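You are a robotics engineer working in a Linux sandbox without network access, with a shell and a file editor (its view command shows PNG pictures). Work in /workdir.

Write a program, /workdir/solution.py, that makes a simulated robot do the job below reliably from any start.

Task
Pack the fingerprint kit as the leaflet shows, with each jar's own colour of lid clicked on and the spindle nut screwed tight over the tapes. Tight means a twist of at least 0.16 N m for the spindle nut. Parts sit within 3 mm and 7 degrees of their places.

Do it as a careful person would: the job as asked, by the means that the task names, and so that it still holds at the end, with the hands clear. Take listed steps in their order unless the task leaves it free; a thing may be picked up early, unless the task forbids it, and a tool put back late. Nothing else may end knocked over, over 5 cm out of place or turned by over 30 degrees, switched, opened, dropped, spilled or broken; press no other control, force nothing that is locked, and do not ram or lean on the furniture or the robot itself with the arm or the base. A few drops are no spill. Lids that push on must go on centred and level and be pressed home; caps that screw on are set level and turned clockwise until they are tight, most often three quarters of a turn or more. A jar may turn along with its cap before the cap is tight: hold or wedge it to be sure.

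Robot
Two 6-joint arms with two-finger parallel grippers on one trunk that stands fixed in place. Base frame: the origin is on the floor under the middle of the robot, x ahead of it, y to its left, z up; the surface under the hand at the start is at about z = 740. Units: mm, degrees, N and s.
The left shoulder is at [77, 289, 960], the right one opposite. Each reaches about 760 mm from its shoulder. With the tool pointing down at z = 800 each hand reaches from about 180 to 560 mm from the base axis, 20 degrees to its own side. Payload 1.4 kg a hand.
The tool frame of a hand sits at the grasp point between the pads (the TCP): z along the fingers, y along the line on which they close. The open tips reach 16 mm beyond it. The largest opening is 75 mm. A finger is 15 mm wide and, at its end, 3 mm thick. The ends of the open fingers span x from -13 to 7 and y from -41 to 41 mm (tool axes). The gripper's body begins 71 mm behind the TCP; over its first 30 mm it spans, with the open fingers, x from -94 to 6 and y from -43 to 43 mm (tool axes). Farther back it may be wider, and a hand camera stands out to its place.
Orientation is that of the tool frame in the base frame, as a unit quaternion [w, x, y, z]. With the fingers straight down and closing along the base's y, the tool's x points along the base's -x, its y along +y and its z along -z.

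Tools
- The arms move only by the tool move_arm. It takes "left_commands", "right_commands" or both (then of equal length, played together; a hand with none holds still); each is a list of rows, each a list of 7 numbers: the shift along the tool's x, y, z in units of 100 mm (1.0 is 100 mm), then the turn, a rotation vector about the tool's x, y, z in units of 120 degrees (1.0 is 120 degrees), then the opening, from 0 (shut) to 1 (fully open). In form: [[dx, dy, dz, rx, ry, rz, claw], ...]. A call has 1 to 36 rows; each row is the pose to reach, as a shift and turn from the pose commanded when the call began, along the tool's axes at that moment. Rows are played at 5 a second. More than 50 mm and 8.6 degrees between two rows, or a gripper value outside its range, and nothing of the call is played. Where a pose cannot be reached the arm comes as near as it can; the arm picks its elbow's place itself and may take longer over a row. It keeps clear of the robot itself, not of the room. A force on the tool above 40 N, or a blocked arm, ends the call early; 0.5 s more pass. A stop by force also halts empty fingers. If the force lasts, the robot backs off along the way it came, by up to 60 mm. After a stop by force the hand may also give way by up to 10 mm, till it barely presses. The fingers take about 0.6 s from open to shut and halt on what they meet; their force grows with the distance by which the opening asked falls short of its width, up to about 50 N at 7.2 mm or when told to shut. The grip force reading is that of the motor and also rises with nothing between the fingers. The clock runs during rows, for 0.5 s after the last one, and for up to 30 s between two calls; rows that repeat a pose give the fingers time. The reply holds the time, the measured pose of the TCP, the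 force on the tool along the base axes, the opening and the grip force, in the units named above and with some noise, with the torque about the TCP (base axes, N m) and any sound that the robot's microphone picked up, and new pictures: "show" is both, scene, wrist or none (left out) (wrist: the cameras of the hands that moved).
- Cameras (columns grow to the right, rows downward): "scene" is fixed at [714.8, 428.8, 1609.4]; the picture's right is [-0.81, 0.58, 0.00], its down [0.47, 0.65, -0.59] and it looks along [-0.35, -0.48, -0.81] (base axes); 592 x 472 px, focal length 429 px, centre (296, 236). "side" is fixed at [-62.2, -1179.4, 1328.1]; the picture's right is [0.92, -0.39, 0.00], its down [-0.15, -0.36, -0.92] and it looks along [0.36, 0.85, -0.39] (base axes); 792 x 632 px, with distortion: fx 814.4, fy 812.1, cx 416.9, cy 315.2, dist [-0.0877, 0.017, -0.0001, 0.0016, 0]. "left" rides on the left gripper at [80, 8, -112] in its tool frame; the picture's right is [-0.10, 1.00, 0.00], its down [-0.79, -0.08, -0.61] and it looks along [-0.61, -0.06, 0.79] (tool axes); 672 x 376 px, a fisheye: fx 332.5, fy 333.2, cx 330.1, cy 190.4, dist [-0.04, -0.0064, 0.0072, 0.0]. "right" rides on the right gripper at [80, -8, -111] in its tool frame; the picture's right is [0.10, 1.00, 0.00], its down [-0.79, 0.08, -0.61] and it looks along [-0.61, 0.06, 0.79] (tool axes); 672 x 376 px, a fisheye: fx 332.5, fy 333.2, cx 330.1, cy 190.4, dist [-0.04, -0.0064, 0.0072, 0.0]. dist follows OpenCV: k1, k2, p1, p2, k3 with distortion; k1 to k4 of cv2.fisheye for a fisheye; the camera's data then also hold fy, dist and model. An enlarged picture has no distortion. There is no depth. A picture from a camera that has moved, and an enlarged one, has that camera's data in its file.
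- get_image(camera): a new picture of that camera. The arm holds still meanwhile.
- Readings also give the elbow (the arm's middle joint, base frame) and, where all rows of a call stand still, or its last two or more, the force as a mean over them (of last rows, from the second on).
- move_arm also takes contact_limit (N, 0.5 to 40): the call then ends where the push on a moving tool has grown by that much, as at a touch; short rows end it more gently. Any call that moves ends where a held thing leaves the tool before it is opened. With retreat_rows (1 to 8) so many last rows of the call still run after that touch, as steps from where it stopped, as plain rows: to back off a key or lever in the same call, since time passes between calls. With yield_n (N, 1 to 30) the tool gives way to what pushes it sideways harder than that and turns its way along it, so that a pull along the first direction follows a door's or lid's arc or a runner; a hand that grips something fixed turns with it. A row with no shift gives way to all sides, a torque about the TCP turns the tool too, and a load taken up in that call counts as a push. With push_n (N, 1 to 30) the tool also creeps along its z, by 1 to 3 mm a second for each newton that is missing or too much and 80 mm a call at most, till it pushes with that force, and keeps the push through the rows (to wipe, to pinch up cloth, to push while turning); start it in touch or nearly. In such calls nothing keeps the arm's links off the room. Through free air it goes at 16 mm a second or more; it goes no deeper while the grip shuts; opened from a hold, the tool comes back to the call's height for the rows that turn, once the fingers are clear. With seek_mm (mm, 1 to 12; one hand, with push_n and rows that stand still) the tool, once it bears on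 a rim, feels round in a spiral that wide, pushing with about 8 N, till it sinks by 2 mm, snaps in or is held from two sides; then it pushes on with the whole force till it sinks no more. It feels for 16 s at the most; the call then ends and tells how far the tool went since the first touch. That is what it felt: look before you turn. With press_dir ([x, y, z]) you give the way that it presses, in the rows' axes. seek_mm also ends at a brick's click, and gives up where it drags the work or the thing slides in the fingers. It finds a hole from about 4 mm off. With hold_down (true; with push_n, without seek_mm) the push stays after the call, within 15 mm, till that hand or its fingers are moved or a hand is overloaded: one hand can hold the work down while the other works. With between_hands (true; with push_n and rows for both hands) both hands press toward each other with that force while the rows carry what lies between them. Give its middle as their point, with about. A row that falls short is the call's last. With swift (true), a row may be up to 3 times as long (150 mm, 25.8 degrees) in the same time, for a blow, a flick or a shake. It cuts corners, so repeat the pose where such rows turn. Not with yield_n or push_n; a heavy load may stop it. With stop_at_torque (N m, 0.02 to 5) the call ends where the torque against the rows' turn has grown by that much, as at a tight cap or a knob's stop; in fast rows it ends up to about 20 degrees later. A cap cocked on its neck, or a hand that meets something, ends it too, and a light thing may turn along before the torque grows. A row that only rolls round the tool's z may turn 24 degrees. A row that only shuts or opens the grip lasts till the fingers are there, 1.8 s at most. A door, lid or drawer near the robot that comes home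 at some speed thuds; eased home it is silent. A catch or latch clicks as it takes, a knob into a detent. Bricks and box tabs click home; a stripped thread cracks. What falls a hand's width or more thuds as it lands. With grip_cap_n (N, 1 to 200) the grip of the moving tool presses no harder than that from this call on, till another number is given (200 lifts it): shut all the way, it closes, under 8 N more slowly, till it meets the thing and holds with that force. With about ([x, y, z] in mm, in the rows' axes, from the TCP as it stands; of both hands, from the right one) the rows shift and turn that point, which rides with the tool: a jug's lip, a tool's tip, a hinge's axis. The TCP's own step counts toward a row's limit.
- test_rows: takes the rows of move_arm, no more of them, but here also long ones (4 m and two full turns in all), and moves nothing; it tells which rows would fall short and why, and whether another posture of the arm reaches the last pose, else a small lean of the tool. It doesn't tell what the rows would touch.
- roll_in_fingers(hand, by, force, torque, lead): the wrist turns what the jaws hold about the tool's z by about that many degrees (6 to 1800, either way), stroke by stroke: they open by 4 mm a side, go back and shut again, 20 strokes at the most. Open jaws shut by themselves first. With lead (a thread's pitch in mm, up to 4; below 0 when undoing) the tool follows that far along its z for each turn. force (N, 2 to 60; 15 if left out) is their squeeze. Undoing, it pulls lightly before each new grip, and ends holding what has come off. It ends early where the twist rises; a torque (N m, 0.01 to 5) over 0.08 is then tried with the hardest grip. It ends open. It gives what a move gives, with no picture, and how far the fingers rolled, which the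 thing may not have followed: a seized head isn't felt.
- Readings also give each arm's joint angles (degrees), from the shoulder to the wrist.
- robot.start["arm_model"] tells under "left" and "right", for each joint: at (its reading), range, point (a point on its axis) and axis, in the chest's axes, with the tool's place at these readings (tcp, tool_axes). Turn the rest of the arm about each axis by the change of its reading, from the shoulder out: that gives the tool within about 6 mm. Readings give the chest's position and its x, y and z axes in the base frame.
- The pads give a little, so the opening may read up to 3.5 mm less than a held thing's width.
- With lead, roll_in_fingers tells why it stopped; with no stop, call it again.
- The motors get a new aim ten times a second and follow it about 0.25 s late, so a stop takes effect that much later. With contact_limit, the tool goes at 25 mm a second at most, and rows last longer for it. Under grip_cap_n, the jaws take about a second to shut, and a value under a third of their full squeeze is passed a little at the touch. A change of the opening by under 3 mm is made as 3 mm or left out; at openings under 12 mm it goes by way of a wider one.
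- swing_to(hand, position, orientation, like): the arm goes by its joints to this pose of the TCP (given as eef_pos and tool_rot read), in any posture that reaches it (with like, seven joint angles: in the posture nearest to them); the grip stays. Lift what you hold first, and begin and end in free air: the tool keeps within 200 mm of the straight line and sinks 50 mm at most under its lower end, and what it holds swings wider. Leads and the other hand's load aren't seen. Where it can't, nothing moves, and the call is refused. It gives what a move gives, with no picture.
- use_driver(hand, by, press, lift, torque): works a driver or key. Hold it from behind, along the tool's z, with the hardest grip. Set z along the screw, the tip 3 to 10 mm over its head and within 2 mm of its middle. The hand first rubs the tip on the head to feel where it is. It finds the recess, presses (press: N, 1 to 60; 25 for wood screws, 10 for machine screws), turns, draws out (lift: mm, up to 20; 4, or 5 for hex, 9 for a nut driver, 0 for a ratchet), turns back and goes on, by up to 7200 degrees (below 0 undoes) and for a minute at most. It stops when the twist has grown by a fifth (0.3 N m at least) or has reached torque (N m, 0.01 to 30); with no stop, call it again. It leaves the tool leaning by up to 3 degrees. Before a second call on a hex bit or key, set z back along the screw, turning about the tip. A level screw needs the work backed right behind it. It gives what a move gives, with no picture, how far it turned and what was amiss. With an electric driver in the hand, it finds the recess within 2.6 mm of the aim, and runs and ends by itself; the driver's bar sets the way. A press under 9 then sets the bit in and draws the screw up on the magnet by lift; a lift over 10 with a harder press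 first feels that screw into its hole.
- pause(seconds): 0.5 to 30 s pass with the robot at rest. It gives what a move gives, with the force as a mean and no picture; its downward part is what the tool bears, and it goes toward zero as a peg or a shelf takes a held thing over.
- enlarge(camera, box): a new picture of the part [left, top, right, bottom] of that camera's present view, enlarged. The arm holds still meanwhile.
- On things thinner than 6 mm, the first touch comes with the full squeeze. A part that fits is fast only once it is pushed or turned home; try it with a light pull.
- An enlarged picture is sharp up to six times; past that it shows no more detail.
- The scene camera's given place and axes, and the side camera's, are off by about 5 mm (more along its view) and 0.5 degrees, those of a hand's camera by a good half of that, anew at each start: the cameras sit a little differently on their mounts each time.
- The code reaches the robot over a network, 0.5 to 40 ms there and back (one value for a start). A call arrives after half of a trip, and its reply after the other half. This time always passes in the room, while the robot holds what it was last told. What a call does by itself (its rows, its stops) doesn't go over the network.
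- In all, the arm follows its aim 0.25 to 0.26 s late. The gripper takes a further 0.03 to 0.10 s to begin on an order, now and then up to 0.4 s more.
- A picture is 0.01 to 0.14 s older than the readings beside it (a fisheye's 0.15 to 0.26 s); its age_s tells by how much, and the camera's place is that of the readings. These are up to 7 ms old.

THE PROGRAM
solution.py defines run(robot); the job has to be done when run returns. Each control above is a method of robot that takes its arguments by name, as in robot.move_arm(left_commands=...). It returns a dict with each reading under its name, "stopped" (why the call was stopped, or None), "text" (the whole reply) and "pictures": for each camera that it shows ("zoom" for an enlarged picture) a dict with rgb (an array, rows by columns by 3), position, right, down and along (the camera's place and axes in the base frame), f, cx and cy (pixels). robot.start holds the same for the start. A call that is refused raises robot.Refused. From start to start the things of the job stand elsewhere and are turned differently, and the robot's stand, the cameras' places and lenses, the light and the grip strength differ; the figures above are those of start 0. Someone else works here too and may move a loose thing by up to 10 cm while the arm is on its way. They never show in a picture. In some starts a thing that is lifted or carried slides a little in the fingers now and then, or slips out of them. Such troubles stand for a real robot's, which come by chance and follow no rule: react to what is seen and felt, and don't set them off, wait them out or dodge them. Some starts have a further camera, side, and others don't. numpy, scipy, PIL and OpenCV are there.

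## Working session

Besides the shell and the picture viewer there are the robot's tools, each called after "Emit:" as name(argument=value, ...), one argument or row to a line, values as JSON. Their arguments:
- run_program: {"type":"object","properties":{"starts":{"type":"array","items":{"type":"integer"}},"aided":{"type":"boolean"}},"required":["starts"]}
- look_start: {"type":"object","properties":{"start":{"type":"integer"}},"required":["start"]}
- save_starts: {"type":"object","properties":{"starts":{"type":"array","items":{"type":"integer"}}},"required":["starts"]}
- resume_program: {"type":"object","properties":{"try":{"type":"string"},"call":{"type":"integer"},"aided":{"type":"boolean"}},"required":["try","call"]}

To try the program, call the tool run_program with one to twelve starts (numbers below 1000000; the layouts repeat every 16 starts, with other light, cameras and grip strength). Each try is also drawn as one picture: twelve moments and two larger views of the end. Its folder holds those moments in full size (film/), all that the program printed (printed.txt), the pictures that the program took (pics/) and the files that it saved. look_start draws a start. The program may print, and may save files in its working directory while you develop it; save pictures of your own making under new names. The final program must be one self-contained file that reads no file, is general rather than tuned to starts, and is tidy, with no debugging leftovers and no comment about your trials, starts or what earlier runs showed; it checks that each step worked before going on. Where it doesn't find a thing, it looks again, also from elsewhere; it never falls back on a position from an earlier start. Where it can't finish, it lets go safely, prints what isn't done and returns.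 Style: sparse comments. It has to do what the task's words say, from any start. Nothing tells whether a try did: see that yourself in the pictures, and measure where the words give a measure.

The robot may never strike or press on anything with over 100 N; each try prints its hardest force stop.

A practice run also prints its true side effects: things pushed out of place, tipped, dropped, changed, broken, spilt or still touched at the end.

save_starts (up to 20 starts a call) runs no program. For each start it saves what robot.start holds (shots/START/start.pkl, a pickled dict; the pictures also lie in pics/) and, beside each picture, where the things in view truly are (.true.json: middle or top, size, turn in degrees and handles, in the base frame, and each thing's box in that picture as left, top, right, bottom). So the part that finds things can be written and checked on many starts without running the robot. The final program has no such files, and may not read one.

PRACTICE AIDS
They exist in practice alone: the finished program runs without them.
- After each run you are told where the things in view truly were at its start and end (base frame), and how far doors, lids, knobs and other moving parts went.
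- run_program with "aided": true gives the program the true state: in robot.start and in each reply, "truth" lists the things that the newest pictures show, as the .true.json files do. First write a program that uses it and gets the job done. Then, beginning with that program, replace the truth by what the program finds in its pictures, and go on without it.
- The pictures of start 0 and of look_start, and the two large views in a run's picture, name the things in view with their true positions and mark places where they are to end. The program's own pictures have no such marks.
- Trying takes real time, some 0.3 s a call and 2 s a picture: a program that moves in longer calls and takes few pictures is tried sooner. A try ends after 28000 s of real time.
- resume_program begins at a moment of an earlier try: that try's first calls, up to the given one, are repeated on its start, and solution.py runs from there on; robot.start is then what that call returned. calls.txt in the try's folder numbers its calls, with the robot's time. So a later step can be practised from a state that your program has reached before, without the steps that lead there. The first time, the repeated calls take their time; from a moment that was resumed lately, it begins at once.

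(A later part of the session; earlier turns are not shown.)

```bash
cd /workdir && cat src/d_arm.py src/e_world.py
```

```text
from c2_detect import *
#MAIN


# ---------------------------------------------------------------- the arms

FRICTION = np.array([0.04, 0.3, 0.15, 0.55, 0.4, 0.45])
STIFFNESS = np.array([5.2, 6.1, 4.5, 0.38, 0.18, 0.16])
BACKLASH = np.array([0.137, 0.055, 0.015, 0.08, 0.04, 0.04])
SAG = np.array([0, 0.035, 0.045, 0.3, 0.6, 0])
WANDER = np.array([0.05, 0.06, 0.06, 0.09, 0.09, 0.09])
FOOTING = np.array([0, 0, -3, 0, -1.0, 0])
PARKED = np.array([-35, -35, 115, 70, 90, 0], float)
OPEN = 75.0
FINGER = np.array([  # spheres: x, z, radius
    (5, 14.5, 1.5), (-0.5, 14.5, 1.5), (-6, 10, 2), (5, 8, 2), (-12, 4, 2.3), (4.5, 1, 2.5), (-4, 2, 2.5), (-19, -3, 2.8),
    (4, -7, 3.2), (-8, -8, 3), (-25, -11, 3.5), (3.5, -15, 4), (-10, -17, 4), (-33, -21, 5), (2, -24, 5.5), (-15, -27, 6),
    (-42, -31, 7), (0, -35, 8), (-20, -38, 8.5), (-55, -42, 8), (-3, -48, 11), (-25, -52, 11), (-48, -52, 10), (-68, -49, 9),
    (-86, -51, 9)])
HAND = np.vstack([grid(range(-84, 0, 20), (-33, -11, 11, 33), [-70], [11]), grid([-44], [0], (-100, -130, -160), [30]),
                  grid(range(0, 70, 15), [0], [-120], [9]), (-85, 0, -95, 18), (85, 0, -115, 18)])
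LIMBS = {1: grid([0], [0], range(135, 270, 65), [42]), 2: np.c_[between((0, 0, 30), (245, 0, 60), 5), np.full(5, 36)],
         3: np.array([(0, 0, 0, 38), (50, 0, -74, 38), (78, 0, -74, 34)])}


def moved(T, spheres):
    points = apply(T, spheres[:, :3])
    return np.concatenate([points, np.broadcast_to(spheres[:, 3:], points.shape[:-1] + (1,))], -1)


def limb_spheres(side, q):
    frames = links(side, q)
    return np.concatenate([moved(frames[i], spheres) for i, spheres in LIMBS.items()], -2)


def hand_spheres(side, opening):
    x, z, radius = FINGER.T
    hand = HAND + np.outer(HAND[:, 0] >= 0, [0, 8 * side, 0, 0])
    return np.vstack([np.c_[x, sign * (opening / 2 + radius), z, radius] for sign in (1, -1)] + [hand])


class Arm:
    """Moves one arm, and learns how its true pose differs from what its motors read."""

    def __init__(self, robot, belief, name):
        self.robot, self.belief, self.name, self.side = robot, belief, name, SIDES[name]
        self.errors = belief.add(np.r_[0.8, 0.7, 0.7, 3.5, 3, 3, 0.02 + BACKLASH / 4, 0.03 + SAG / 4])
        self.wander = belief.add(WANDER)
        self.base = belief.add([13, 7, 4, 0.3, 0.5, 0.5])
        self.mount = belief.add([3, 3, 3, 0.3, 0.3, 0.3])
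        self.lens = np.array([80, 8 * self.side, -112.0])
        self.leads = np.array([-FRICTION, FRICTION])
        self.play, self.q, self.opening, self.load, self.heard = np.zeros(6), None, OPEN, None, ''
        self.read(robot.start)
        self.command, self.synced = forward(self.side, self.q), False

    def read(self, reply, path=()):
        get = lambda key: np.array(reply[f'{self.name}_{key}'])
        q = get('joint angles')[[0, 1, 3, 4, 5, 6]]
        T, turn = forward(self.side, q), Rotation.from_quat(np.roll(get('tool_rot'), -1))
        miss = np.r_[get('eef_pos') - T[:3, 3], (turn * Rotation.from_matrix(T[:3, :3].T)).as_rotvec(degrees=True)]
        rates = jacobian(self.side, q) * np.repeat([np.pi / 180, 1], 3)[:, None]
        q = q + np.linalg.solve(rates.T @ rates + np.eye(6), rates.T @ miss)
        if self.q is not None:
            steps = np.diff(np.vstack([self.q, *path, q]), axis=0)
            for step in steps:
                self.play = np.clip(self.play + step / 0.15, -1, 1)
            self.belief.fade(self.wander, np.exp(-abs(steps).sum(0) / 10 - abs(steps).sum() / 100), WANDER)
        self.q, self.width = q, float(get('gripper_width'))
        self.force, self.torque = get('force'), get('ft_torque')
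        self.heard += str(reply.get('heard') or '')
        self.clock = reply['clock']  #DBG

    def offsets(self, x, q):
        """True joint angles less their readings: zero errors, play, sag, and a shift of the arm's foot that fades at full stretch."""
        *frames, tool = links(self.side, q)
        reach = np.hypot(*np.moveaxis(np.array(frames + [tool])[..., :2, 3] - shoulder(self.side)[:2], -1, 0))
        hand = (reach[4] + reach[6]) / 2
        weight = np.stack([0 * hand, 11 * reach[2] + 9 * reach[3] + 13 * hand - 33 * reach[1],
                           9 * (reach[3] - reach[2]) + 13 * (hand - reach[2]), 12 * (hand - reach[3]),
                           700 * np.cos(np.radians(q[..., 4])), 0 * hand], -1) / 1000
        zero, play, sag = np.split(x[..., self.errors], 3, -1)
        nudge = pose(shoulder(self.side)) @ from_twist(0.01 * (FOOTING + x[..., self.base])) @ pose(-shoulder(self.side))
        shift = 100 * (backward(self.side, nudge @ tool) - q)
        shift *= 8.6 / np.maximum(abs(shift).max(-1, keepdims=True), 8.6)
        return zero + (play - BACKLASH) * self.play + (sag + SAG) * weight + shift + x[..., self.wander]

    def locate(self, x, q=None):
        q = self.q if q is None else q
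        return forward(self.side, q + self.offsets(x, q))

    def camera(self, x, picture):
        mount = pose(self.lens) @ from_twist(x[..., self.mount]) @ pose(-self.lens)
        return self.locate(x) @ mount @ inverse(forward(self.side, self.q)) @ picture.nominal

    @property
    def pose(self):
        return self.locate(self.belief.mean)

    def solids(self, whole=True):
        """What hides things from a camera; the hand's own sees only the fingers."""
        groups = [(self.pose, finger_shape(self.width).solids)]
        if whole:
            limbs = limb_spheres(self.side, backward(self.side, self.pose))
            spheres = np.vstack([limbs, moved(self.pose, hand_spheres(self.side, 0)[-10:])])
            groups.append((pose(), np.c_[spheres[:, [0, 1, 2, 3, 3, 3]], np.ones(len(spheres))]))
        return groups

    def solve(self, T):
        """The readings at which the tool truly has these poses."""
        q = true = backward(self.side, T)
        for _ in range(6):
            q = true - self.offsets(self.belief.mean, q)
        return q

    def send(self, path, opening=None, hold=0, **options):
        """Plays one row for each set of joint angles; returns the last reply."""
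        self.opening = self.opening if opening is None else float(np.clip(opening, 0, OPEN))
        path = np.vstack([path] + [path[-1]] * hold)
        if not np.isfinite(path).all():
            raise Failure('a pose is out of reach')
        for part in np.array_split(path, (len(path) + 35) // 36):
            poses = forward(self.side, part)
            rows = np.c_[to_twist(inverse(self.command) @ poses) / np.repeat([100, 120], 3), np.full(len(part), self.opening / OPEN)]
            reply = self.robot.move_arm(**{f'{self.name}_commands': rows.tolist()}, **options)
            extra = {k: v for k, v in reply.items() if v and not k.startswith(('left', 'right', 'chest', 'clock', 'pictures', 'text'))}; lines = [l for l in reply['text'].split('\n') if not l.startswith(('left', 'right', 'chest', 'clock'))]  #DBG
            if extra or lines: log('    REPLY', extra, lines)  #DBG
            if reply['stopped']:
                self.read(reply)
                self.command, self.synced = forward(self.side, self.q), False
                break
            self.read(reply, part[:-hold - 3])
            self.command = poses[-1]
        return reply

    @property
    def aim(self):
        return backward(self.side, self.command)

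    def sync(self):
        """Makes the commanded pose known again after a stop, by commanding the present one."""
        if not self.synced:
            self.command = forward(self.side, self.q)
            quaternion = np.roll(Rotation.from_matrix(self.command[:3, :3]).as_quat(), 1)
            self.read(self.robot.swing_to(hand=self.name, position=self.command[:3, 3].tolist(), orientation=quaternion.tolist(),
                                          like=np.insert(self.q, 2, 0).tolist()))
            self.synced = True

    def follow(self, *legs, speed=1.0, **options):
        """Runs through legs of joint angles, easing in and out, and leading each joint by its friction at the end."""
        rows = self.aim[None]
        for leg in legs:
            path = np.vstack([rows[-1], leg])
            if not np.isfinite(path).all():
                raise Failure('a pose is out of reach')
            path = np.vstack([np.linspace(a, b, 8, endpoint=False) for a, b in zip(path, path[1:])] + [path[-1]])
            poses = forward(self.side, path)
            steps = to_twist(inverse(poses[:-1]) @ poses[1:])
            clock = np.r_[0, np.cumsum(np.maximum(norm(steps[:, :3], axis=1) / 44, norm(steps[:, 3:], axis=1) / 7.2) / speed + 1e-6)]
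            moments = easing(int(clock[-1]) + 3) * clock[-1]
            rows = np.vstack([rows, np.array([np.interp(moments, clock, joint) for joint in path.T]).T])
        rows[-1] += self.lead(rows[-1] - rows[-3])
        return self.send(rows[1:], **options)

    def slide(self, T, point=np.zeros(3), step=12, hold=2, **options):
        """A straight move that brings a point of the tool to its place; wrist joints that are nearly right stay put."""
        start, goal = self.pose, self.solve(T)
        still = abs(goal - self.q) < [0, 0, 0, 0, 0.6, 0.6]
        near = self.locate(self.belief.mean, np.where(still, self.q, goal))
        way = to_twist(inverse(start) @ pose(locus(T, point) - locus(near, point)) @ near)
        count = int(max(norm(way[:3]), 5 * norm(way[3:])) / step) + 3 if np.isfinite(way).all() else 1
        path = self.solve(start @ from_twist(np.outer(easing(count), way)))
        self.goal = np.where(still, self.q, path[-1])
        return self.send(path + np.where(still, self.aim - path[-1], self.lead(path[-1] - self.q)), hold=hold, **options)

    def lead(self, change):
        share = np.clip(change / 0.06, -1, 1)
        return self.leads.mean(0) + share * (self.leads[1] - self.leads[0]) / 2

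    def lower(self, T, point=np.zeros(3), tolerance=np.inf):
        """Comes down to a pose in free air, anew if it lands too far aside, and learns how far the joints trail."""
        for attempt in range(4):
            if attempt:
                self.slide(raised(T, 8), point, hold=0)
            start = self.q
            if self.slide(T, point)['stopped']:
                raise Failure('the arm was stopped on its way down')
            for j in np.flatnonzero(abs(self.goal - start) > 0.4):
                self.leads[int(self.goal[j] > start[j]), j] += 0.2 * np.clip(self.goal[j] - self.q[j], -0.3, 0.3)
            miss = locus(self.pose, point) - locus(T, point)
            log('    lower', miss, 'dq', self.goal - start, 'err', self.goal - self.q)  #DBG
            if norm(miss[:2]) < tolerance and abs(miss[2]) < 2 * tolerance:
                break

    def bear(self, force=np.zeros(3), torque=np.zeros(3), point=np.zeros(3), rows=1, **options):
        """Aims each joint beyond its reading by as much as gives this force and torque at a point of the tool."""
        rates = jacobian(self.side, backward(self.side, self.pose))
        effort = rates.T @ np.r_[force / 1000, torque + np.cross(self.pose[:3, :3] @ point, force) / 1000]
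        return self.send(np.linspace(self.aim, self.q + effort / STIFFNESS, rows + 1)[1:], **options)

    def rise(self, height):
        """Goes straight up, as far as the arm reaches."""
        poses = raised(self.pose, np.arange(height, 0, -5))
        reachable = slack(self.solve(poses)) > min(0, slack(self.q)) - 1
        if reachable.any():
            self.slide(poses[reachable.argmax()])

    def seek(self):
        """Feels round for a hole under the held thing."""
        self.send(self.aim[None], hold=2, push_n=8, seek_mm=4, press_dir=(-self.command[2, :3]).tolist())
        self.synced = False
        self.sync()

    def twist(self, poses, torque):
        """Turns through the poses; returns whether the torque ended that early."""
        path = self.solve(poses)
        stopped = self.send(path + self.lead(path[-1] - path[-2]), hold=1, stop_at_torque=torque)['stopped']
        return 'torque' in (stopped or '')

    def grip(self, opening, force=200):
        self.send(self.aim[None], opening, hold=2, grip_cap_n=force)
from d_arm import *
#MAIN


# ---------------------------------------------------------------- the kit

Grip = namedtuple('Grip', 'width tips heading')  # height of the fingertips over the foot; heading None: any
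Kind = namedtuple('Kind', 'shape patch foot entry squeeze grips')  # foot: its height at the start; entry: the way into its seat
DEPTH = 22
JARS = Kind(JAR, ((20.5, 20.5), 0, 44), 0, DEPTH, 25, [Grip(42, 25, None)])
LIDS = Kind(LID, ((22.4, 22.4), 0, 15), 0, 10, 50, [Grip(44.8, 2.5, None)])
CARDS = Kind(CARD, ((8, 28), 14, 66, False), 8, DEPTH, 14, [Grip(16, 42, 90), Grip(56, 44, 0)])
TAPES = Kind(TAPE, ((27, 27), 0, 24), 0, 50, 14, [Grip(54, 5, None)])
NUTS = Kind(NUT, ((18, 18), 0, 18), 0, 12, 20, [Grip(36, 4, None)])
TORCHES = Kind(TORCH, ((12.5, 12.5), 0, 84), 0, DEPTH, 20, [Grip(28.8, 64, None)])
LOUPES = Kind(LOUPE, ((19, 19), 0, 40), 0, DEPTH, 20, [Grip(35, 29, None)])
BRUSHES = Kind(BRUSH, ((6, 6), 20, 82), 6, DEPTH, 10, [Grip(24, 112, None)])
WANDS = Kind(WAND, ((8, 8), 82, 102), 6, DEPTH, 20, [Grip(15.8, 80, None)])
KIT = [  # in the leaflet's order: name, kind, colour, place of the foot on the caddy, what it rests on
    ('black jar', JARS, BLACK, (-125, -40, -DEPTH), None),
    ('white jar', JARS, WHITE, (-60, -40, -DEPTH), None),
    ('red jar', JARS, RED, (5, -40, -DEPTH), None),
    ('black lid', LIDS, BLACK, (-125, -40, 36 - DEPTH), 'black jar'),
    ('white lid', LIDS, WHITE, (-60, -40, 36 - DEPTH), 'white jar'),
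    ('red lid', LIDS, RED, (5, -40, 36 - DEPTH), 'red jar'),
    ('white cards', CARDS, WHITE, (66, -40, -DEPTH), None),
    ('black cards', CARDS, BLACK, (104, -40, -DEPTH), None),
    ('ink box', CARDS, BLUE, (142, -40, -DEPTH), None),
    ('lower tape', TAPES, YELLOW, (125, 40, 0), None),
    ('upper tape', TAPES._replace(entry=26), YELLOW, (125, 40, 24), 'lower tape'),
    ('spindle nut', NUTS, BLACK, (125, 40, 50), 'upper tape'),
    ('torch', TORCHES, PURPLE, (-5, 42, -DEPTH), None),
    ('loupe', LOUPES, BRASS, (53, 42, -DEPTH), None),
    ('outer brush', BRUSHES, ORANGE, (-140, 42, -DEPTH), None),
    ('inner brush', BRUSHES, ORANGE, (-98, 42, -DEPTH), None),
    ('wand', WANDS, BLACK, (-56, 42, -DEPTH), None)]


class Thing:
    def __init__(self, belief, name, shape, patch=None):
        self.belief, self.name, self.shape, self.patch = belief, name, shape, patch
        self.block = belief.add(np.ones(6))
        self.base = self.pivot = self.parent = None

    def put(self, T, sigma, parent=None):
        """The uncertainty is in the parent's axes, about the thing's foot or, in a hand, about the TCP."""
        local = T if parent is None else inverse(parent.pose) @ T
        self.pivot = pose() if isinstance(parent, Arm) else pose(local[:3, 3])
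        self.base, self.parent = inverse(self.pivot) @ local, parent
        self.belief.fade(self.block, 0, sigma)

    def local(self, x):
        return self.pivot @ from_twist(x[..., self.block]) @ self.base

    def locate(self, x):
        return self.local(x) if self.parent is None else self.parent.locate(x) @ self.local(x)

    @property
    def pose(self):
        return self.locate(self.belief.mean)

    @property
    def known(self):
        return self.base is not None


class Part(Thing):
    def __init__(self, belief, name, kind, colour, seat, support):
        super().__init__(belief, name, kind.shape, Patch(colour, *kind.patch))
        self.kind, self.seat, self.support = kind, pose(seat), support
        self.is_round, self.done = kind.grips[0].heading is None, False
        self.origin = self.last = None

    def lose(self):
        self.last, self.base = self.pose[:3, 3], None

    def stand(self, T, spread):
        lean = 1.0 if self.kind.foot else 0.05
        self.put(T, [spread, spread, 0.1 + lean / 3, lean, lean, 0.01 if self.is_round else spread])


class FixedCamera:
    def __init__(self, belief, name, picture):
        self.name, self.picture = name, picture
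        self.block = belief.add([7, 7, 7, 0.5, 0.5, 0.5])

    def camera(self, x, picture):
        place = picture.nominal[:3, 3]
        return pose(place) @ from_twist(x[..., self.block]) @ pose(-place) @ picture.nominal


class World:
    """What is known of the things on the table, kept up to date from the cameras."""

    def __init__(self, robot):
        self.robot, self.belief = robot, Belief()
        self.arms = [Arm(robot, self.belief, name) for name in SIDES]
        pictures = robot.start['pictures']
        self.cameras = [FixedCamera(self.belief, name, Picture(pictures[name])) for name in ('scene', 'side') if name in pictures]
        self.caddy = Thing(self.belief, 'caddy', CADDY, Patch(GREEN, (170, 80), TABLE - DECK, 0, False))
        self.leaflet = Thing(self.belief, 'leaflet', LEAFLET, Patch(GREEN, (1, 73), 11, 80, False))
        self.racks = [Thing(self.belief, 'brush rack', BRUSH_RACK), Thing(self.belief, 'card rack', CARD_RACK)]
        self.parts = {row[0]: Part(self.belief, *row) for row in KIT}

    def things(self, *left_out):
        things = [self.caddy, *self.parts.values(), *self.racks, self.leaflet]
        return [thing for thing in things if thing.known and thing not in left_out]

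    def robot_solids(self, source):
        return [(pose(), FURNITURE.solids[1:])] + [group for arm in self.arms for group in arm.solids(whole=arm is not source)]

    def view(self, source, picture):
        return View(picture, source.camera(self.belief.mean, picture), Solids(self.robot_solids(source)))

    def fit(self, source, picture, thing, blinds):
        relative = lambda x: inverse(source.camera(x, picture)) @ thing.locate(x)
        to_camera = inverse(source.camera(self.belief.mean, picture))
        groups = blinds + [(other.pose, other.shape.cores) for other in self.things(thing)]
        fit = Fit(picture, thing.shape, *self.belief.predict(relative), Solids([(to_camera @ T, rows) for T, rows in groups]))
        share, count = (0.55, 60) if thing is self.caddy else (0.36, 20)
        agrees = fit.share > share + 0.03 * fit.surprise and fit.surprise < 9
        fit.good, fit.amiss = agrees and fit.count >= count, not agrees and fit.size >= count
        log('     ', source.name, thing.name, 'ok' if fit.good else 'NO', 'share', fit.share, 'n', fit.count, 'of', fit.size, 'sur', fit.surprise, to_twist(inverse(fit.guess) @ fit.pose)) if fit.count else 0  #DBG
        return fit, relative

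    def observe(self, source, picture, things, doubts={}):
        """Fits each thing to the picture and learns from it; one in doubt may have shifted, if it then fits better."""
        blinds, fits = self.robot_solids(source), {}
        for thing in things:
            fit, relative = self.fit(source, picture, thing, blinds)
            for block, sigma in doubts.get(thing, ()):
                if fit.share < 0.8 or fit.surprise > 4:
                    cov = self.belief.cov.copy()
                    self.belief.loosen(block, sigma)
                    other, _ = self.fit(source, picture, thing, blinds)
                    if other.good and other.share - 0.04 * other.surprise > fit.share - 0.04 * fit.surprise + 0.05:
                        fit = other
                    else:
                        self.belief.cov = cov
            if fit.good:
                self.belief.update(relative, fit.pose, fit.information, fit.pull)
            fits[thing] = fit
            if fit.good and isinstance(source, Arm): pickle.dump(dict(arm=source.name, q=source.q, play=source.play, load=source.load and source.load.name, thing=thing.name, held=thing.parent is source, pose=fit.pose, info=fit.information, pull=fit.pull, nominal=picture.nominal, t=float(source.clock), share=fit.share, count=fit.count, shot=getattr(self, 'shots', 0) + 1), open('fits.pkl', 'ab'))  #DBG
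            self.draw(picture, fit)  #DBG
        self.save(source, picture)  #DBG
        return fits

    def draw(self, picture, fit):  #DBG
        if not hasattr(picture, 'drawn'): picture.drawn = cv2.resize((255 * (picture.rgb[:, :, ::-1] / 255) ** 0.7).astype(np.uint8), None, fx=1.5, fy=1.5, interpolation=cv2.INTER_CUBIC)  #DBG
        if fit.count:  #DBG
            for (u, v), hit in zip(picture.project(apply(fit.pose, fit.rows[:, 0])) * 1.5 + 0.25, fit.hits): cv2.circle(picture.drawn, (int(u * 4), int(v * 4)), 3, ((0, 255, 0) if fit.good else (255, 255, 0)) if hit else (0, 0, 255), -1, cv2.LINE_AA, 2)  #DBG
    def dump(self, *args):  #DBG
        robots = [self.robot] + [a.robot for a in self.arms]; self.robot = self.arms[0].robot = self.arms[1].robot = None  #DBG
        def state(o): return {k: v for k, v in vars(o).items() if isinstance(v, (np.ndarray, float, bool, int, type(None)))}  #DBG
        things = [self.caddy, *self.parts.values(), *self.racks, self.leaflet]  #DBG
        name = lambda o: o and o.name  #DBG
        pickle.dump(dict(args=args, belief=state(self.belief), world=state(self), arms=[(state(a), name(a.load)) for a in self.arms], things=[(state(t), name(t.parent)) for t in things]), open('d%03d.pkl' % self.shots, 'wb'))  #DBG
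        self.robot, self.arms[0].robot, self.arms[1].robot = robots  #DBG
    def restore(self, file):  #DBG
        d = pickle.load(open(file, 'rb')); things = [self.caddy, *self.parts.values(), *self.racks, self.leaflet]; by = {o.name: o for o in things + self.arms}  #DBG
        vars(self.belief).update(d['belief']); vars(self).update({k: v for k, v in d['world'].items() if k != 'robot'})  #DBG
        for a, (st, load) in zip(self.arms, d['arms']): st.pop('robot', 0); vars(a).update(st); a.load = by.get(load)  #DBG
        for t, (st, parent) in zip(things, d['things']): vars(t).update(st); t.parent = by.get(parent)  #DBG
        return d['args']  #DBG
    def save(self, source, picture):  #DBG
        self.shots = getattr(self, 'shots', 0) + 1  #DBG
        log('   shot', self.shots, 't', max(float(a.clock) for a in self.arms))  #DBG
        if hasattr(picture, 'drawn'): cv2.imwrite('s%03d.jpg' % self.shots, picture.drawn, [cv2.IMWRITE_JPEG_QUALITY, 85])  #DBG

    def near(self, point, radius):
        things = sorted(self.things(self.caddy, self.leaflet), key=lambda thing: norm(thing.pose[:2, 3] - point[:2]))
        return [self.caddy] * self.caddy.known + [thing for thing in things if norm(thing.pose[:2, 3] - point[:2]) < radius]

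    def snap(self, source):
        return Picture(self.robot.get_image(camera=source.name)['pictures'][source.name])

    def zoom(self, source, point, size):
        """An enlarged picture, so many mm wide, around a point; None if the camera doesn't show it."""
        place = source.camera(self.belief.mean, source.picture)
        local = apply(inverse(place), point[None])
        centre = source.picture.project(local)[0]
        if local[0, 2] < 20 or not source.picture.holds(centre):
            return None
        half = np.minimum(max(size * source.picture.focal[0] / norm(local), source.picture.size[0] / 6), source.picture.size) / 2
        centre = np.clip(centre, half, source.picture.size - half)
        box = [int(value) for value in (*(centre - half), *(centre + half))]
        return Picture(self.robot.enlarge(camera=source.name, box=box)['pictures']['zoom'])

    def look(self, arm, part, doubts):
        """What the hand's camera shows near the tool."""
        arm.picture = self.snap(arm)
        doubts = {part: [(part.block, sigma) for sigma in doubts], self.caddy: [(arm.wander, 5 * WANDER)]}
        return self.observe(arm, arm.picture, self.near(arm.pose[:3, 3], 130), doubts)

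    def shows(self, arm, part):
        """Whether the hand's last picture has the part's colour at its place."""
        score = part.patch.match([self.view(arm, arm.picture)], part.pose[None])[0]
        log('  colour', score)  #DBG
        return score > 0.12

    def watch(self, point, size):
        """What the fixed cameras show near a point."""
        shots = [(camera, self.zoom(camera, point, size)) for camera in self.cameras]
        return [self.observe(camera, picture, self.near(point, size * 0.6)) for camera, picture in shots if picture]

    def check_mount(self, arm, picture):
        relative = lambda x: inverse(arm.camera(x, picture)) @ arm.locate(x)
        fit = Fit(picture, finger_shape(arm.width), *self.belief.predict(relative), Solids([]))
        if fit.share > 0.6: pickle.dump(dict(arm=arm.name, q=arm.q, play=arm.play, thing='fingers', pose=fit.pose, info=fit.information, pull=fit.pull, nominal=picture.nominal, t=float(arm.clock)), open('fits.pkl', 'ab'))  #DBG
        if fit.share > 0.6:
            self.belief.update(relative, fit.pose, 0.3 * fit.information, 0.3 * fit.pull)
```

```bash
cd /workdir && cat src/f_survey.py src/g_plan.py
```

```text
from e_world import *
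#MAIN


# ---------------------------------------------------------------- the survey

LOOKOUTS = [((250, 330, 965), 0, 0), ((290, 130, 965), -20, 0), ((330, 30, 940), -45, 30), ((370, 90, 935), -110, -15),
            ((430, 170, 945), 60, 0), ((480, 320, 945), 0, 8), ((420, 450, 945), -75, 0), ((280, 480, 965), 10, 0)]
WHOLE = (WORK_LOW, WORK_HIGH)


def around(point, radius):
    return np.maximum(point[:2] - radius, WORK_LOW), np.minimum(point[:2] + radius, WORK_HIGH)


class Surveyor(World):
    surveys = 0

    def park(self, arm):
        arm.sync()
        if abs(arm.q - PARKED).max() > 5:
            arm.follow([PARKED], hold=1)

    def tour(self, arm):
        for position, heading, pitch in LOOKOUTS:
            q = arm.solve(tool_pose(np.multiply(position, [1, arm.side, 1]), heading * arm.side + (0, 20, -20)[self.surveys % 3], pitch))
            if np.isfinite(q).all():
                arm.follow([np.clip(q, JOINT_LOW, JOINT_HIGH)], hold=2, opening=OPEN)
                yield self.snap(arm)
        self.park(arm)

    def fixed_shots(self):
        shots = [(camera, self.snap(camera)) for camera in self.cameras]
        shots += [(camera, self.zoom(camera, np.array([450, 280 * side, 760]), 700)) for camera in self.cameras for side in (1, -1)]
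        return [(camera, picture) for camera, picture in shots if picture]

    def find_caddy(self, shots):
        views = [self.view(*shot) for shot in shots]
        guesses = self.caddy.patch.search(views, pose(DECK * Z), range(0, 180, 12), *WHOLE, Solids([]))
        best, sigma = (0, None), [14, 14, 0.2, 0.01, 0.01, 5]
        before = self.caddy.pose if self.caddy.known else None
        for T in [T @ spin(Z, flip) for _, T in guesses for flip in (0, 180)]:
            for source, picture in shots:
                self.caddy.put(T, sigma)
                fit, relative = self.fit(source, picture, self.caddy, self.robot_solids(source))
                if fit.good and fit.count * fit.share ** 2 > best[0]:
                    best = fit.count * fit.share ** 2, T, source, picture
        self.caddy.base = None
        if best[0] > 120:
            self.caddy.put(best[1], sigma)
            self.observe(*best[2:], [self.caddy])
        elif before is not None:
            self.caddy.put(before, [3, 3, 0.2, 0.01, 0.01, 1])
        log('caddy', best[0], self.caddy.known and self.caddy.pose[:3, 3], before is not None and before[:3, 3])  #DBG
        return best[0] > 120

    def check_caddy(self, shots):
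        doubts = {self.caddy: [(self.caddy.block, [6, 6, 0, 0, 0, 3])]}
        fits = (self.observe(*shot, [self.caddy], doubts)[self.caddy] for shot in shots)
        return self.caddy.known and any(fit.good and fit.share > 0.75 for fit in fits) or self.find_caddy(shots)

    def survey(self):
        """Looks the table over with all cameras, which also calibrates them, and finds what isn't known yet."""
        for arm in self.arms:
            self.park(arm)
        shots = self.fixed_shots()
        found = self.check_caddy(shots)
        for arm in self.arms:
            found = found or any(self.check_caddy([(arm, picture)]) for picture in self.tour(arm))
            self.park(arm)
        if not found:
            raise Failure('the caddy is not to be seen')
        views = []
        for source, picture in shots:
            self.observe(source, picture, [self.caddy])
            views.append(self.view(source, picture))
        for arm in self.arms:
            for picture in self.tour(arm):
                self.check_mount(arm, picture)
                self.observe(arm, picture, self.things(self.leaflet))
                views.append(self.view(arm, picture))
        self.surveys += 1
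        self.find_all(views, shots)
        for source, picture in shots:
            self.observe(source, picture, self.things())

    def taken(self):
        groups = [(thing.pose, thing.shape.solids) for thing in self.things(*self.racks)]
        if self.leaflet.known:
            groups.append((self.leaflet.pose, Shape().solid((150, 101, 100), (165, 225, 200)).solids))
        return Solids(groups)

    def find_all(self, views, shots):
        if not self.leaflet.known:
            rest = pose((TABLE + 3) * Z) @ spin(Y, 30)
            score, T = self.leaflet.patch.search(views, rest, range(-30, 31, 10), (500, -400), (900, 250), self.taken())[0]
            log('leaflet', score, T[:3, 3], yaw_of(T))  #DBG
            self.leaflet.put(T, [6, 6, 1, 0.3, 1, 5])
            for source, picture in shots:
                self.observe(source, picture, [self.leaflet])
            log('leaflet', self.leaflet.pose[:3, 3], yaw_of(self.leaflet.pose))  #DBG
        for view in views:
            view.cover(Solids([(self.leaflet.pose, LEAFLET.solids[:1] + [0, 0, 0, 3, 8, 5, 0])]))
        spots = grid(range(220, 700, 30), range(-450, 451, 30), [TABLE])
        names, weights = np.moveaxis([view.colours(spots[:, None] + 45 * circle(8)) for view in views], 1, 0)
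        self.tabletop = spots[((weights * (names <= GLARE)).sum(0) > 0.5 * weights.sum(0)).all(1)]
        for part in self.parts.values():
            if part.known and not part.done and part.patch.match(views, part.pose[None])[0] < 0.15:
                log('lost', part.name, part.patch.match(views, part.pose[None]))  #DBG
                part.lose()
        for part in self.parts.values():
            if not part.known and part.last is not None:
                self.find(views, [part], around(part.last, 140), 0.3)
        missing = [part for part in self.parts.values() if not part.known]
        self.find(views, [part for part in missing if part.kind is not WANDS and (part.kind is not CARDS or part.patch.colour == BLUE)])
        for rack, kinds in zip(self.racks, ((BRUSHES, WANDS), (CARDS,))):
            members = [part for part in self.parts.values() if part.kind in kinds and not part.done]
            feet = [part.pose[:3, 3] for part in members if part.known]
            self.find(views, [part for part in members if not part.known], around(np.mean(feet, 0), 130) if feet else WHOLE)
            feet = np.array([part.pose[:2, 3] for part in members if part.known])
            if not rack.known and len(feet) == 3:
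                along = np.linalg.svd(feet - feet.mean(0))[2][0]
                rack.put(pose([*feet.mean(0), TABLE]) @ spin(Z, np.degrees(np.arctan2(*along[::-1]))), [3, 3, 0.1, 0.05, 0.05, 3])

    def find(self, views, parts, region=WHOLE, least=0.22):
        """Gives the best matches to their parts first, so that things of one colour aren't mixed up."""
        taken = self.taken()
        found = {part: part.patch.search(views, pose((TABLE + part.kind.foot) * Z), [0] if part.is_round else range(0, 180, 20), *region, taken)
                 for part in parts}
        ranking = sorted(((score, part, T) for part in parts for score, T in found[part]), key=lambda item: -item[0])
        for score, part, T in ranking:
            apart = all(norm(T[:2, 3] - other.pose[:2, 3]) > 30 for other in self.parts.values() if other.known)
            if score > least and apart and not part.known:
                part.stand(T, 3)
                log('found', part.name, score, T[:2, 3], yaw_of(T))  #DBG
from f_survey import *
#MAIN


# ---------------------------------------------------------------- planning

PITCHES = np.arange(-30, 61, 5.0)
PAD = np.array([-0.5, 0, 11])
SPARE = 12
Plan = namedtuple('Plan', 'cost arm grip grasp site')


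def grasps(grip):
    """Tool poses in a part's frame, by pitch and heading."""
    headings = np.arange(0, 360, 12.0) if grip.heading is None else grip.heading + np.array([0.0, 180])
    turns = tool_pose(np.zeros(3), headings, PITCHES[:, None]) @ pose(-PAD)
    tips = moved(turns, np.insert(FINGER[:2], 1, 0, axis=1))
    return raised(turns, grip.tips - (tips[..., 2] - tips[..., 3]).min(-1))


def hover_height(part, grip):
    return part.shape.spheres[:, 2].max() - grip.tips + 30


def heading_of(T):
    return np.degrees(np.arctan2(-T[0, 1], T[1, 1]))


def arc(side, start, end):
    """Tool poses that swing about the shoulder and keep what is held upright."""
    ends, leans = [], []
    for T in (start, end):
        x, y, _ = T[:3, 3] - shoulder(side)
        swing = np.degrees(np.arctan2(y, x))
        ends.append([swing, np.hypot(x, y), T[2, 3], swing + wrap(heading_of(T) - swing)])
        leans.append(spin(Z, -heading_of(T)) @ pose(turn=T[:3, :3]))
    share = np.linspace(0, 1, 16)
    swing, radius, height, heading = np.linspace(*ends, len(share)).T
    position = shoulder(side) * [1, 1, 0] + np.c_[radius * np.cos(np.radians(swing)), radius * np.sin(np.radians(swing)), height]
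    return pose(position) @ spin(Z, heading) @ leans[0] @ from_twist(np.outer(share, to_twist(inverse(leans[0]) @ leans[1])))


class Planner(Surveyor):
    def obstacles(self, arm, *left_out):
        other = next(other for other in self.arms if other is not arm)
        hand = moved(forward(other.side, PARKED), hand_spheres(other.side, OPEN))
        low, high = hand[:, :3].min(0) - 20, hand[:, :3].max(0) + 20
        groups = [(pose(), FURNITURE.solids), (pose(), Shape().solid((low + high) / 2, (high - low) / 2).solids)]
        return groups + [(thing.pose, thing.shape.solids) for thing in self.things(*left_out)]

    def gaps(self, arm, poses, spheres, obstacles):
        """How far the spheres that ride on the tool, and those of the limbs, are from the obstacles."""
        spheres = np.concatenate([moved(poses, spheres), limb_spheres(arm.side, backward(arm.side, poses))], -2)
        return obstacles.distance(spheres[..., :3], 80) - spheres[..., 3], norm(spheres[..., :3] - poses[..., None, :3, 3], axis=-1)

    def rate(self, arm, poses, opening, lift, groups):
        """The cost of lowering the hand to each of these poses; infinite where it can't be done."""
        flat = poses.reshape(-1, 4, 4)
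        q, above, cost = arm.solve(flat), arm.solve(raised(flat, lift)), np.full(len(flat), np.inf)
        usable = (slack(q) > 2) & (slack(above) > 0)
        q, elbow, stack = q[usable], np.minimum(q, above)[usable, 2], raised(flat[usable][:, None], np.linspace(0, lift, 4))
        if usable.any():
            gaps, far = self.gaps(arm, stack, hand_spheres(arm.side, opening), Solids(groups))
            room = (gaps / (1.5 + 0.04 * far)).min(1)
            strain = (np.maximum(60 - elbow, 0) / 14) ** 2 + (np.maximum(10 - slack(q), 0) / 4) ** 2 + ((q[:, 4] - 90) / 25) ** 2
            strain += (q[:, 5] / 120) ** 2 + (lean_of(flat[usable] @ DOWN) / 30) ** 2
            cost[usable] = np.where(room.min(1) > 0.4, strain + 3 * np.maximum(2.5 - room.min(1), 0) ** 2 + np.maximum(2.5 - room, 0).mean(1) * 10, np.inf)
        return cost.reshape(poses.shape[:-2])

    def rate_grasps(self, part, T, lift):
        """For each arm and grip, the costs of taking or leaving the part at this pose, by pitch and heading."""
        costs = {}
        for arm in self.arms:
            for grip in part.kind.grips:
                palm = moved(grasps(grip), HAND)
                fits = (Solids([(pose(), part.shape.solids)]).distance(palm[..., :3]) - palm[..., 3]).min(-1) > 3
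                cost = self.rate(arm, T @ grasps(grip), grip.width + SPARE, max(lift, hover_height(part, grip)), self.obstacles(arm, part))
                costs[arm, grip] = np.where(fits, cost, np.inf)
        return costs

    def plan(self, part):
        """The best way to take a part to its seat, or else to a free site from which it can be taken there."""
        def join(first, second, extra=0, site=None):
            totals = {key: first[key] + second[key].min(1, keepdims=True) + extra for key in first}
            arm, grip = key = min(totals, key=lambda key: totals[key].min())
            return Plan(totals[key].min(), arm, grip, grasps(grip).reshape(-1, 4, 4)[totals[key].argmin()], site)

        source = self.rate_grasps(part, part.pose, 0)
        seat = self.rate_grasps(part, self.caddy.pose @ part.seat, part.kind.entry + 25)
        best = join(source, seat)
        log('direct', best.cost)  #DBG
        if best.cost > 20 and part.kind not in (BRUSHES, WANDS):
            for site in self.free_sites(part):
                relay = self.rate_grasps(part, site, 0)
                best = min(best, join(source, relay, join(relay, seat).cost + 8, site), key=lambda plan: plan.cost)
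        if not np.isfinite(best.cost):
            raise Failure('no grip reaches it')
        log('plan', part.name, best.cost, best.arm.name, best.grip, 'pitch', np.degrees(np.arcsin(-best.grasp[2, 0])), 'heading', heading_of(part.pose @ best.grasp), 'site', None if best.site is None else best.site[:2, 3], 'q', best.arm.solve(part.pose @ best.grasp))  #DBG
        return best

    def plan_strokes(self, nut):
        """The grasp from which the hand turns the nut farthest with ease, and that angle."""
        options = []
        for (arm, grip), costs in self.rate_grasps(nut, nut.pose, 0).items():
            for count in range(1, 17):
                costs = np.maximum(costs, np.roll(costs, 1, axis=1))
                grasp = grasps(grip).reshape(-1, 4, 4)[costs.argmin()]
                options.append((Plan(costs.min() + 200 / count, arm, grip, grasp, None), 12.0 * count))
        plan, sweep = min(options, key=lambda option: option[0].cost)
        log('strokes', plan.cost, plan.arm.name, 'pitch', np.degrees(np.arcsin(-plan.grasp[2, 0])), 'heading', heading_of(nut.pose @ plan.grasp), sweep)  #DBG
        if not np.isfinite(plan.cost):
            raise Failure('no grip can turn it')
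        return plan, sweep

    def free_sites(self, part):
        solids = Solids([(pose(), FURNITURE.solids[1:])] + [(thing.pose, thing.shape.solids) for thing in self.things(part)])
        room = solids.distance(self.tabletop + 20 * Z, 100)
        reach = np.max([norm(self.tabletop[:, :2] - shoulder(side)[:2], axis=1) for side in (1, -1)], 0)
        merit, sites = np.where(room > 50, room - np.maximum(reach, 450) / 3, -np.inf), []
        while len(sites) < 8 and np.isfinite(merit).any():
            sites.append(self.tabletop[merit.argmax()])
            merit[norm(self.tabletop - sites[-1], axis=1) < 70] = -np.inf
        return pose(np.reshape(sites, (-1, 3)))

    def travel(self, arm, goal, opening=None):
        """Takes the tool up, across and down to a pose, clear of everything."""
        arm.sync()
        start, load = arm.pose, arm.load
        spheres = hand_spheres(arm.side, max(arm.width, opening or 0))
        if load:
            spheres = np.vstack([spheres, moved(load.local(self.belief.mean), load.shape.spheres)])
        obstacles, best = Solids(self.obstacles(arm, load)), (-np.inf, None)
        lowest = min(start[2, 3], goal[2, 3])
        for height, radius in grid(np.arange(lowest, 1120, 25), (800, 540, 440, 360)):
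            tops = []
            for T in (start, goal):
                out = (T[:3, 3] - shoulder(arm.side)) * [1, 1, 0]
                tops.append(pose(max(height - T[2, 3], 0) * Z - unit(out) * max(norm(out) - radius, 0)) @ T)
            legs = [arc(arm.side, a, b) for a, b in zip([start, *tops], [*tops, goal])]
            paths = [arm.solve(leg[1:]) for leg in legs]
            if slack(np.vstack(paths)).min() > min(0, slack(arm.q)) - 1:
                gaps = self.gaps(arm, np.array(legs), spheres, obstacles)[0].min(-1)
                wanted = np.minimum(20, np.array([gaps[0, 0], gaps[2, -1]]) - 2)
                shortfall = min(gaps[0].min() - wanted[0], gaps[1].min() - 20, gaps[2].min() - wanted[1])
                if shortfall > best[0]:
                    best = shortfall, [path for path, leg in zip(paths, legs) if norm(leg[0] - leg[-1]) > 0.01]
                if shortfall >= 0:
                    break
        log('  travel', arm.name, goal[:3, 3], 'via', height, radius, 'short', best[0])  #DBG
        if best[0] < -2: self.dump(arm.name, goal, opening)  #DBG
        if best[0] < -12:
            raise Failure('the way there is blocked')
        if arm.follow(*best[1], opening=opening, hold=2, speed=0.8 if load else 1)['stopped']:
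            raise Failure('the arm was stopped on its way')

    def park(self, arm):
        arm.sync()
        if self.leaflet.known and arm.pose[2, 3] < 925:
            self.travel(arm, arm.locate(self.belief.mean, PARKED))
        super().park(arm)
```

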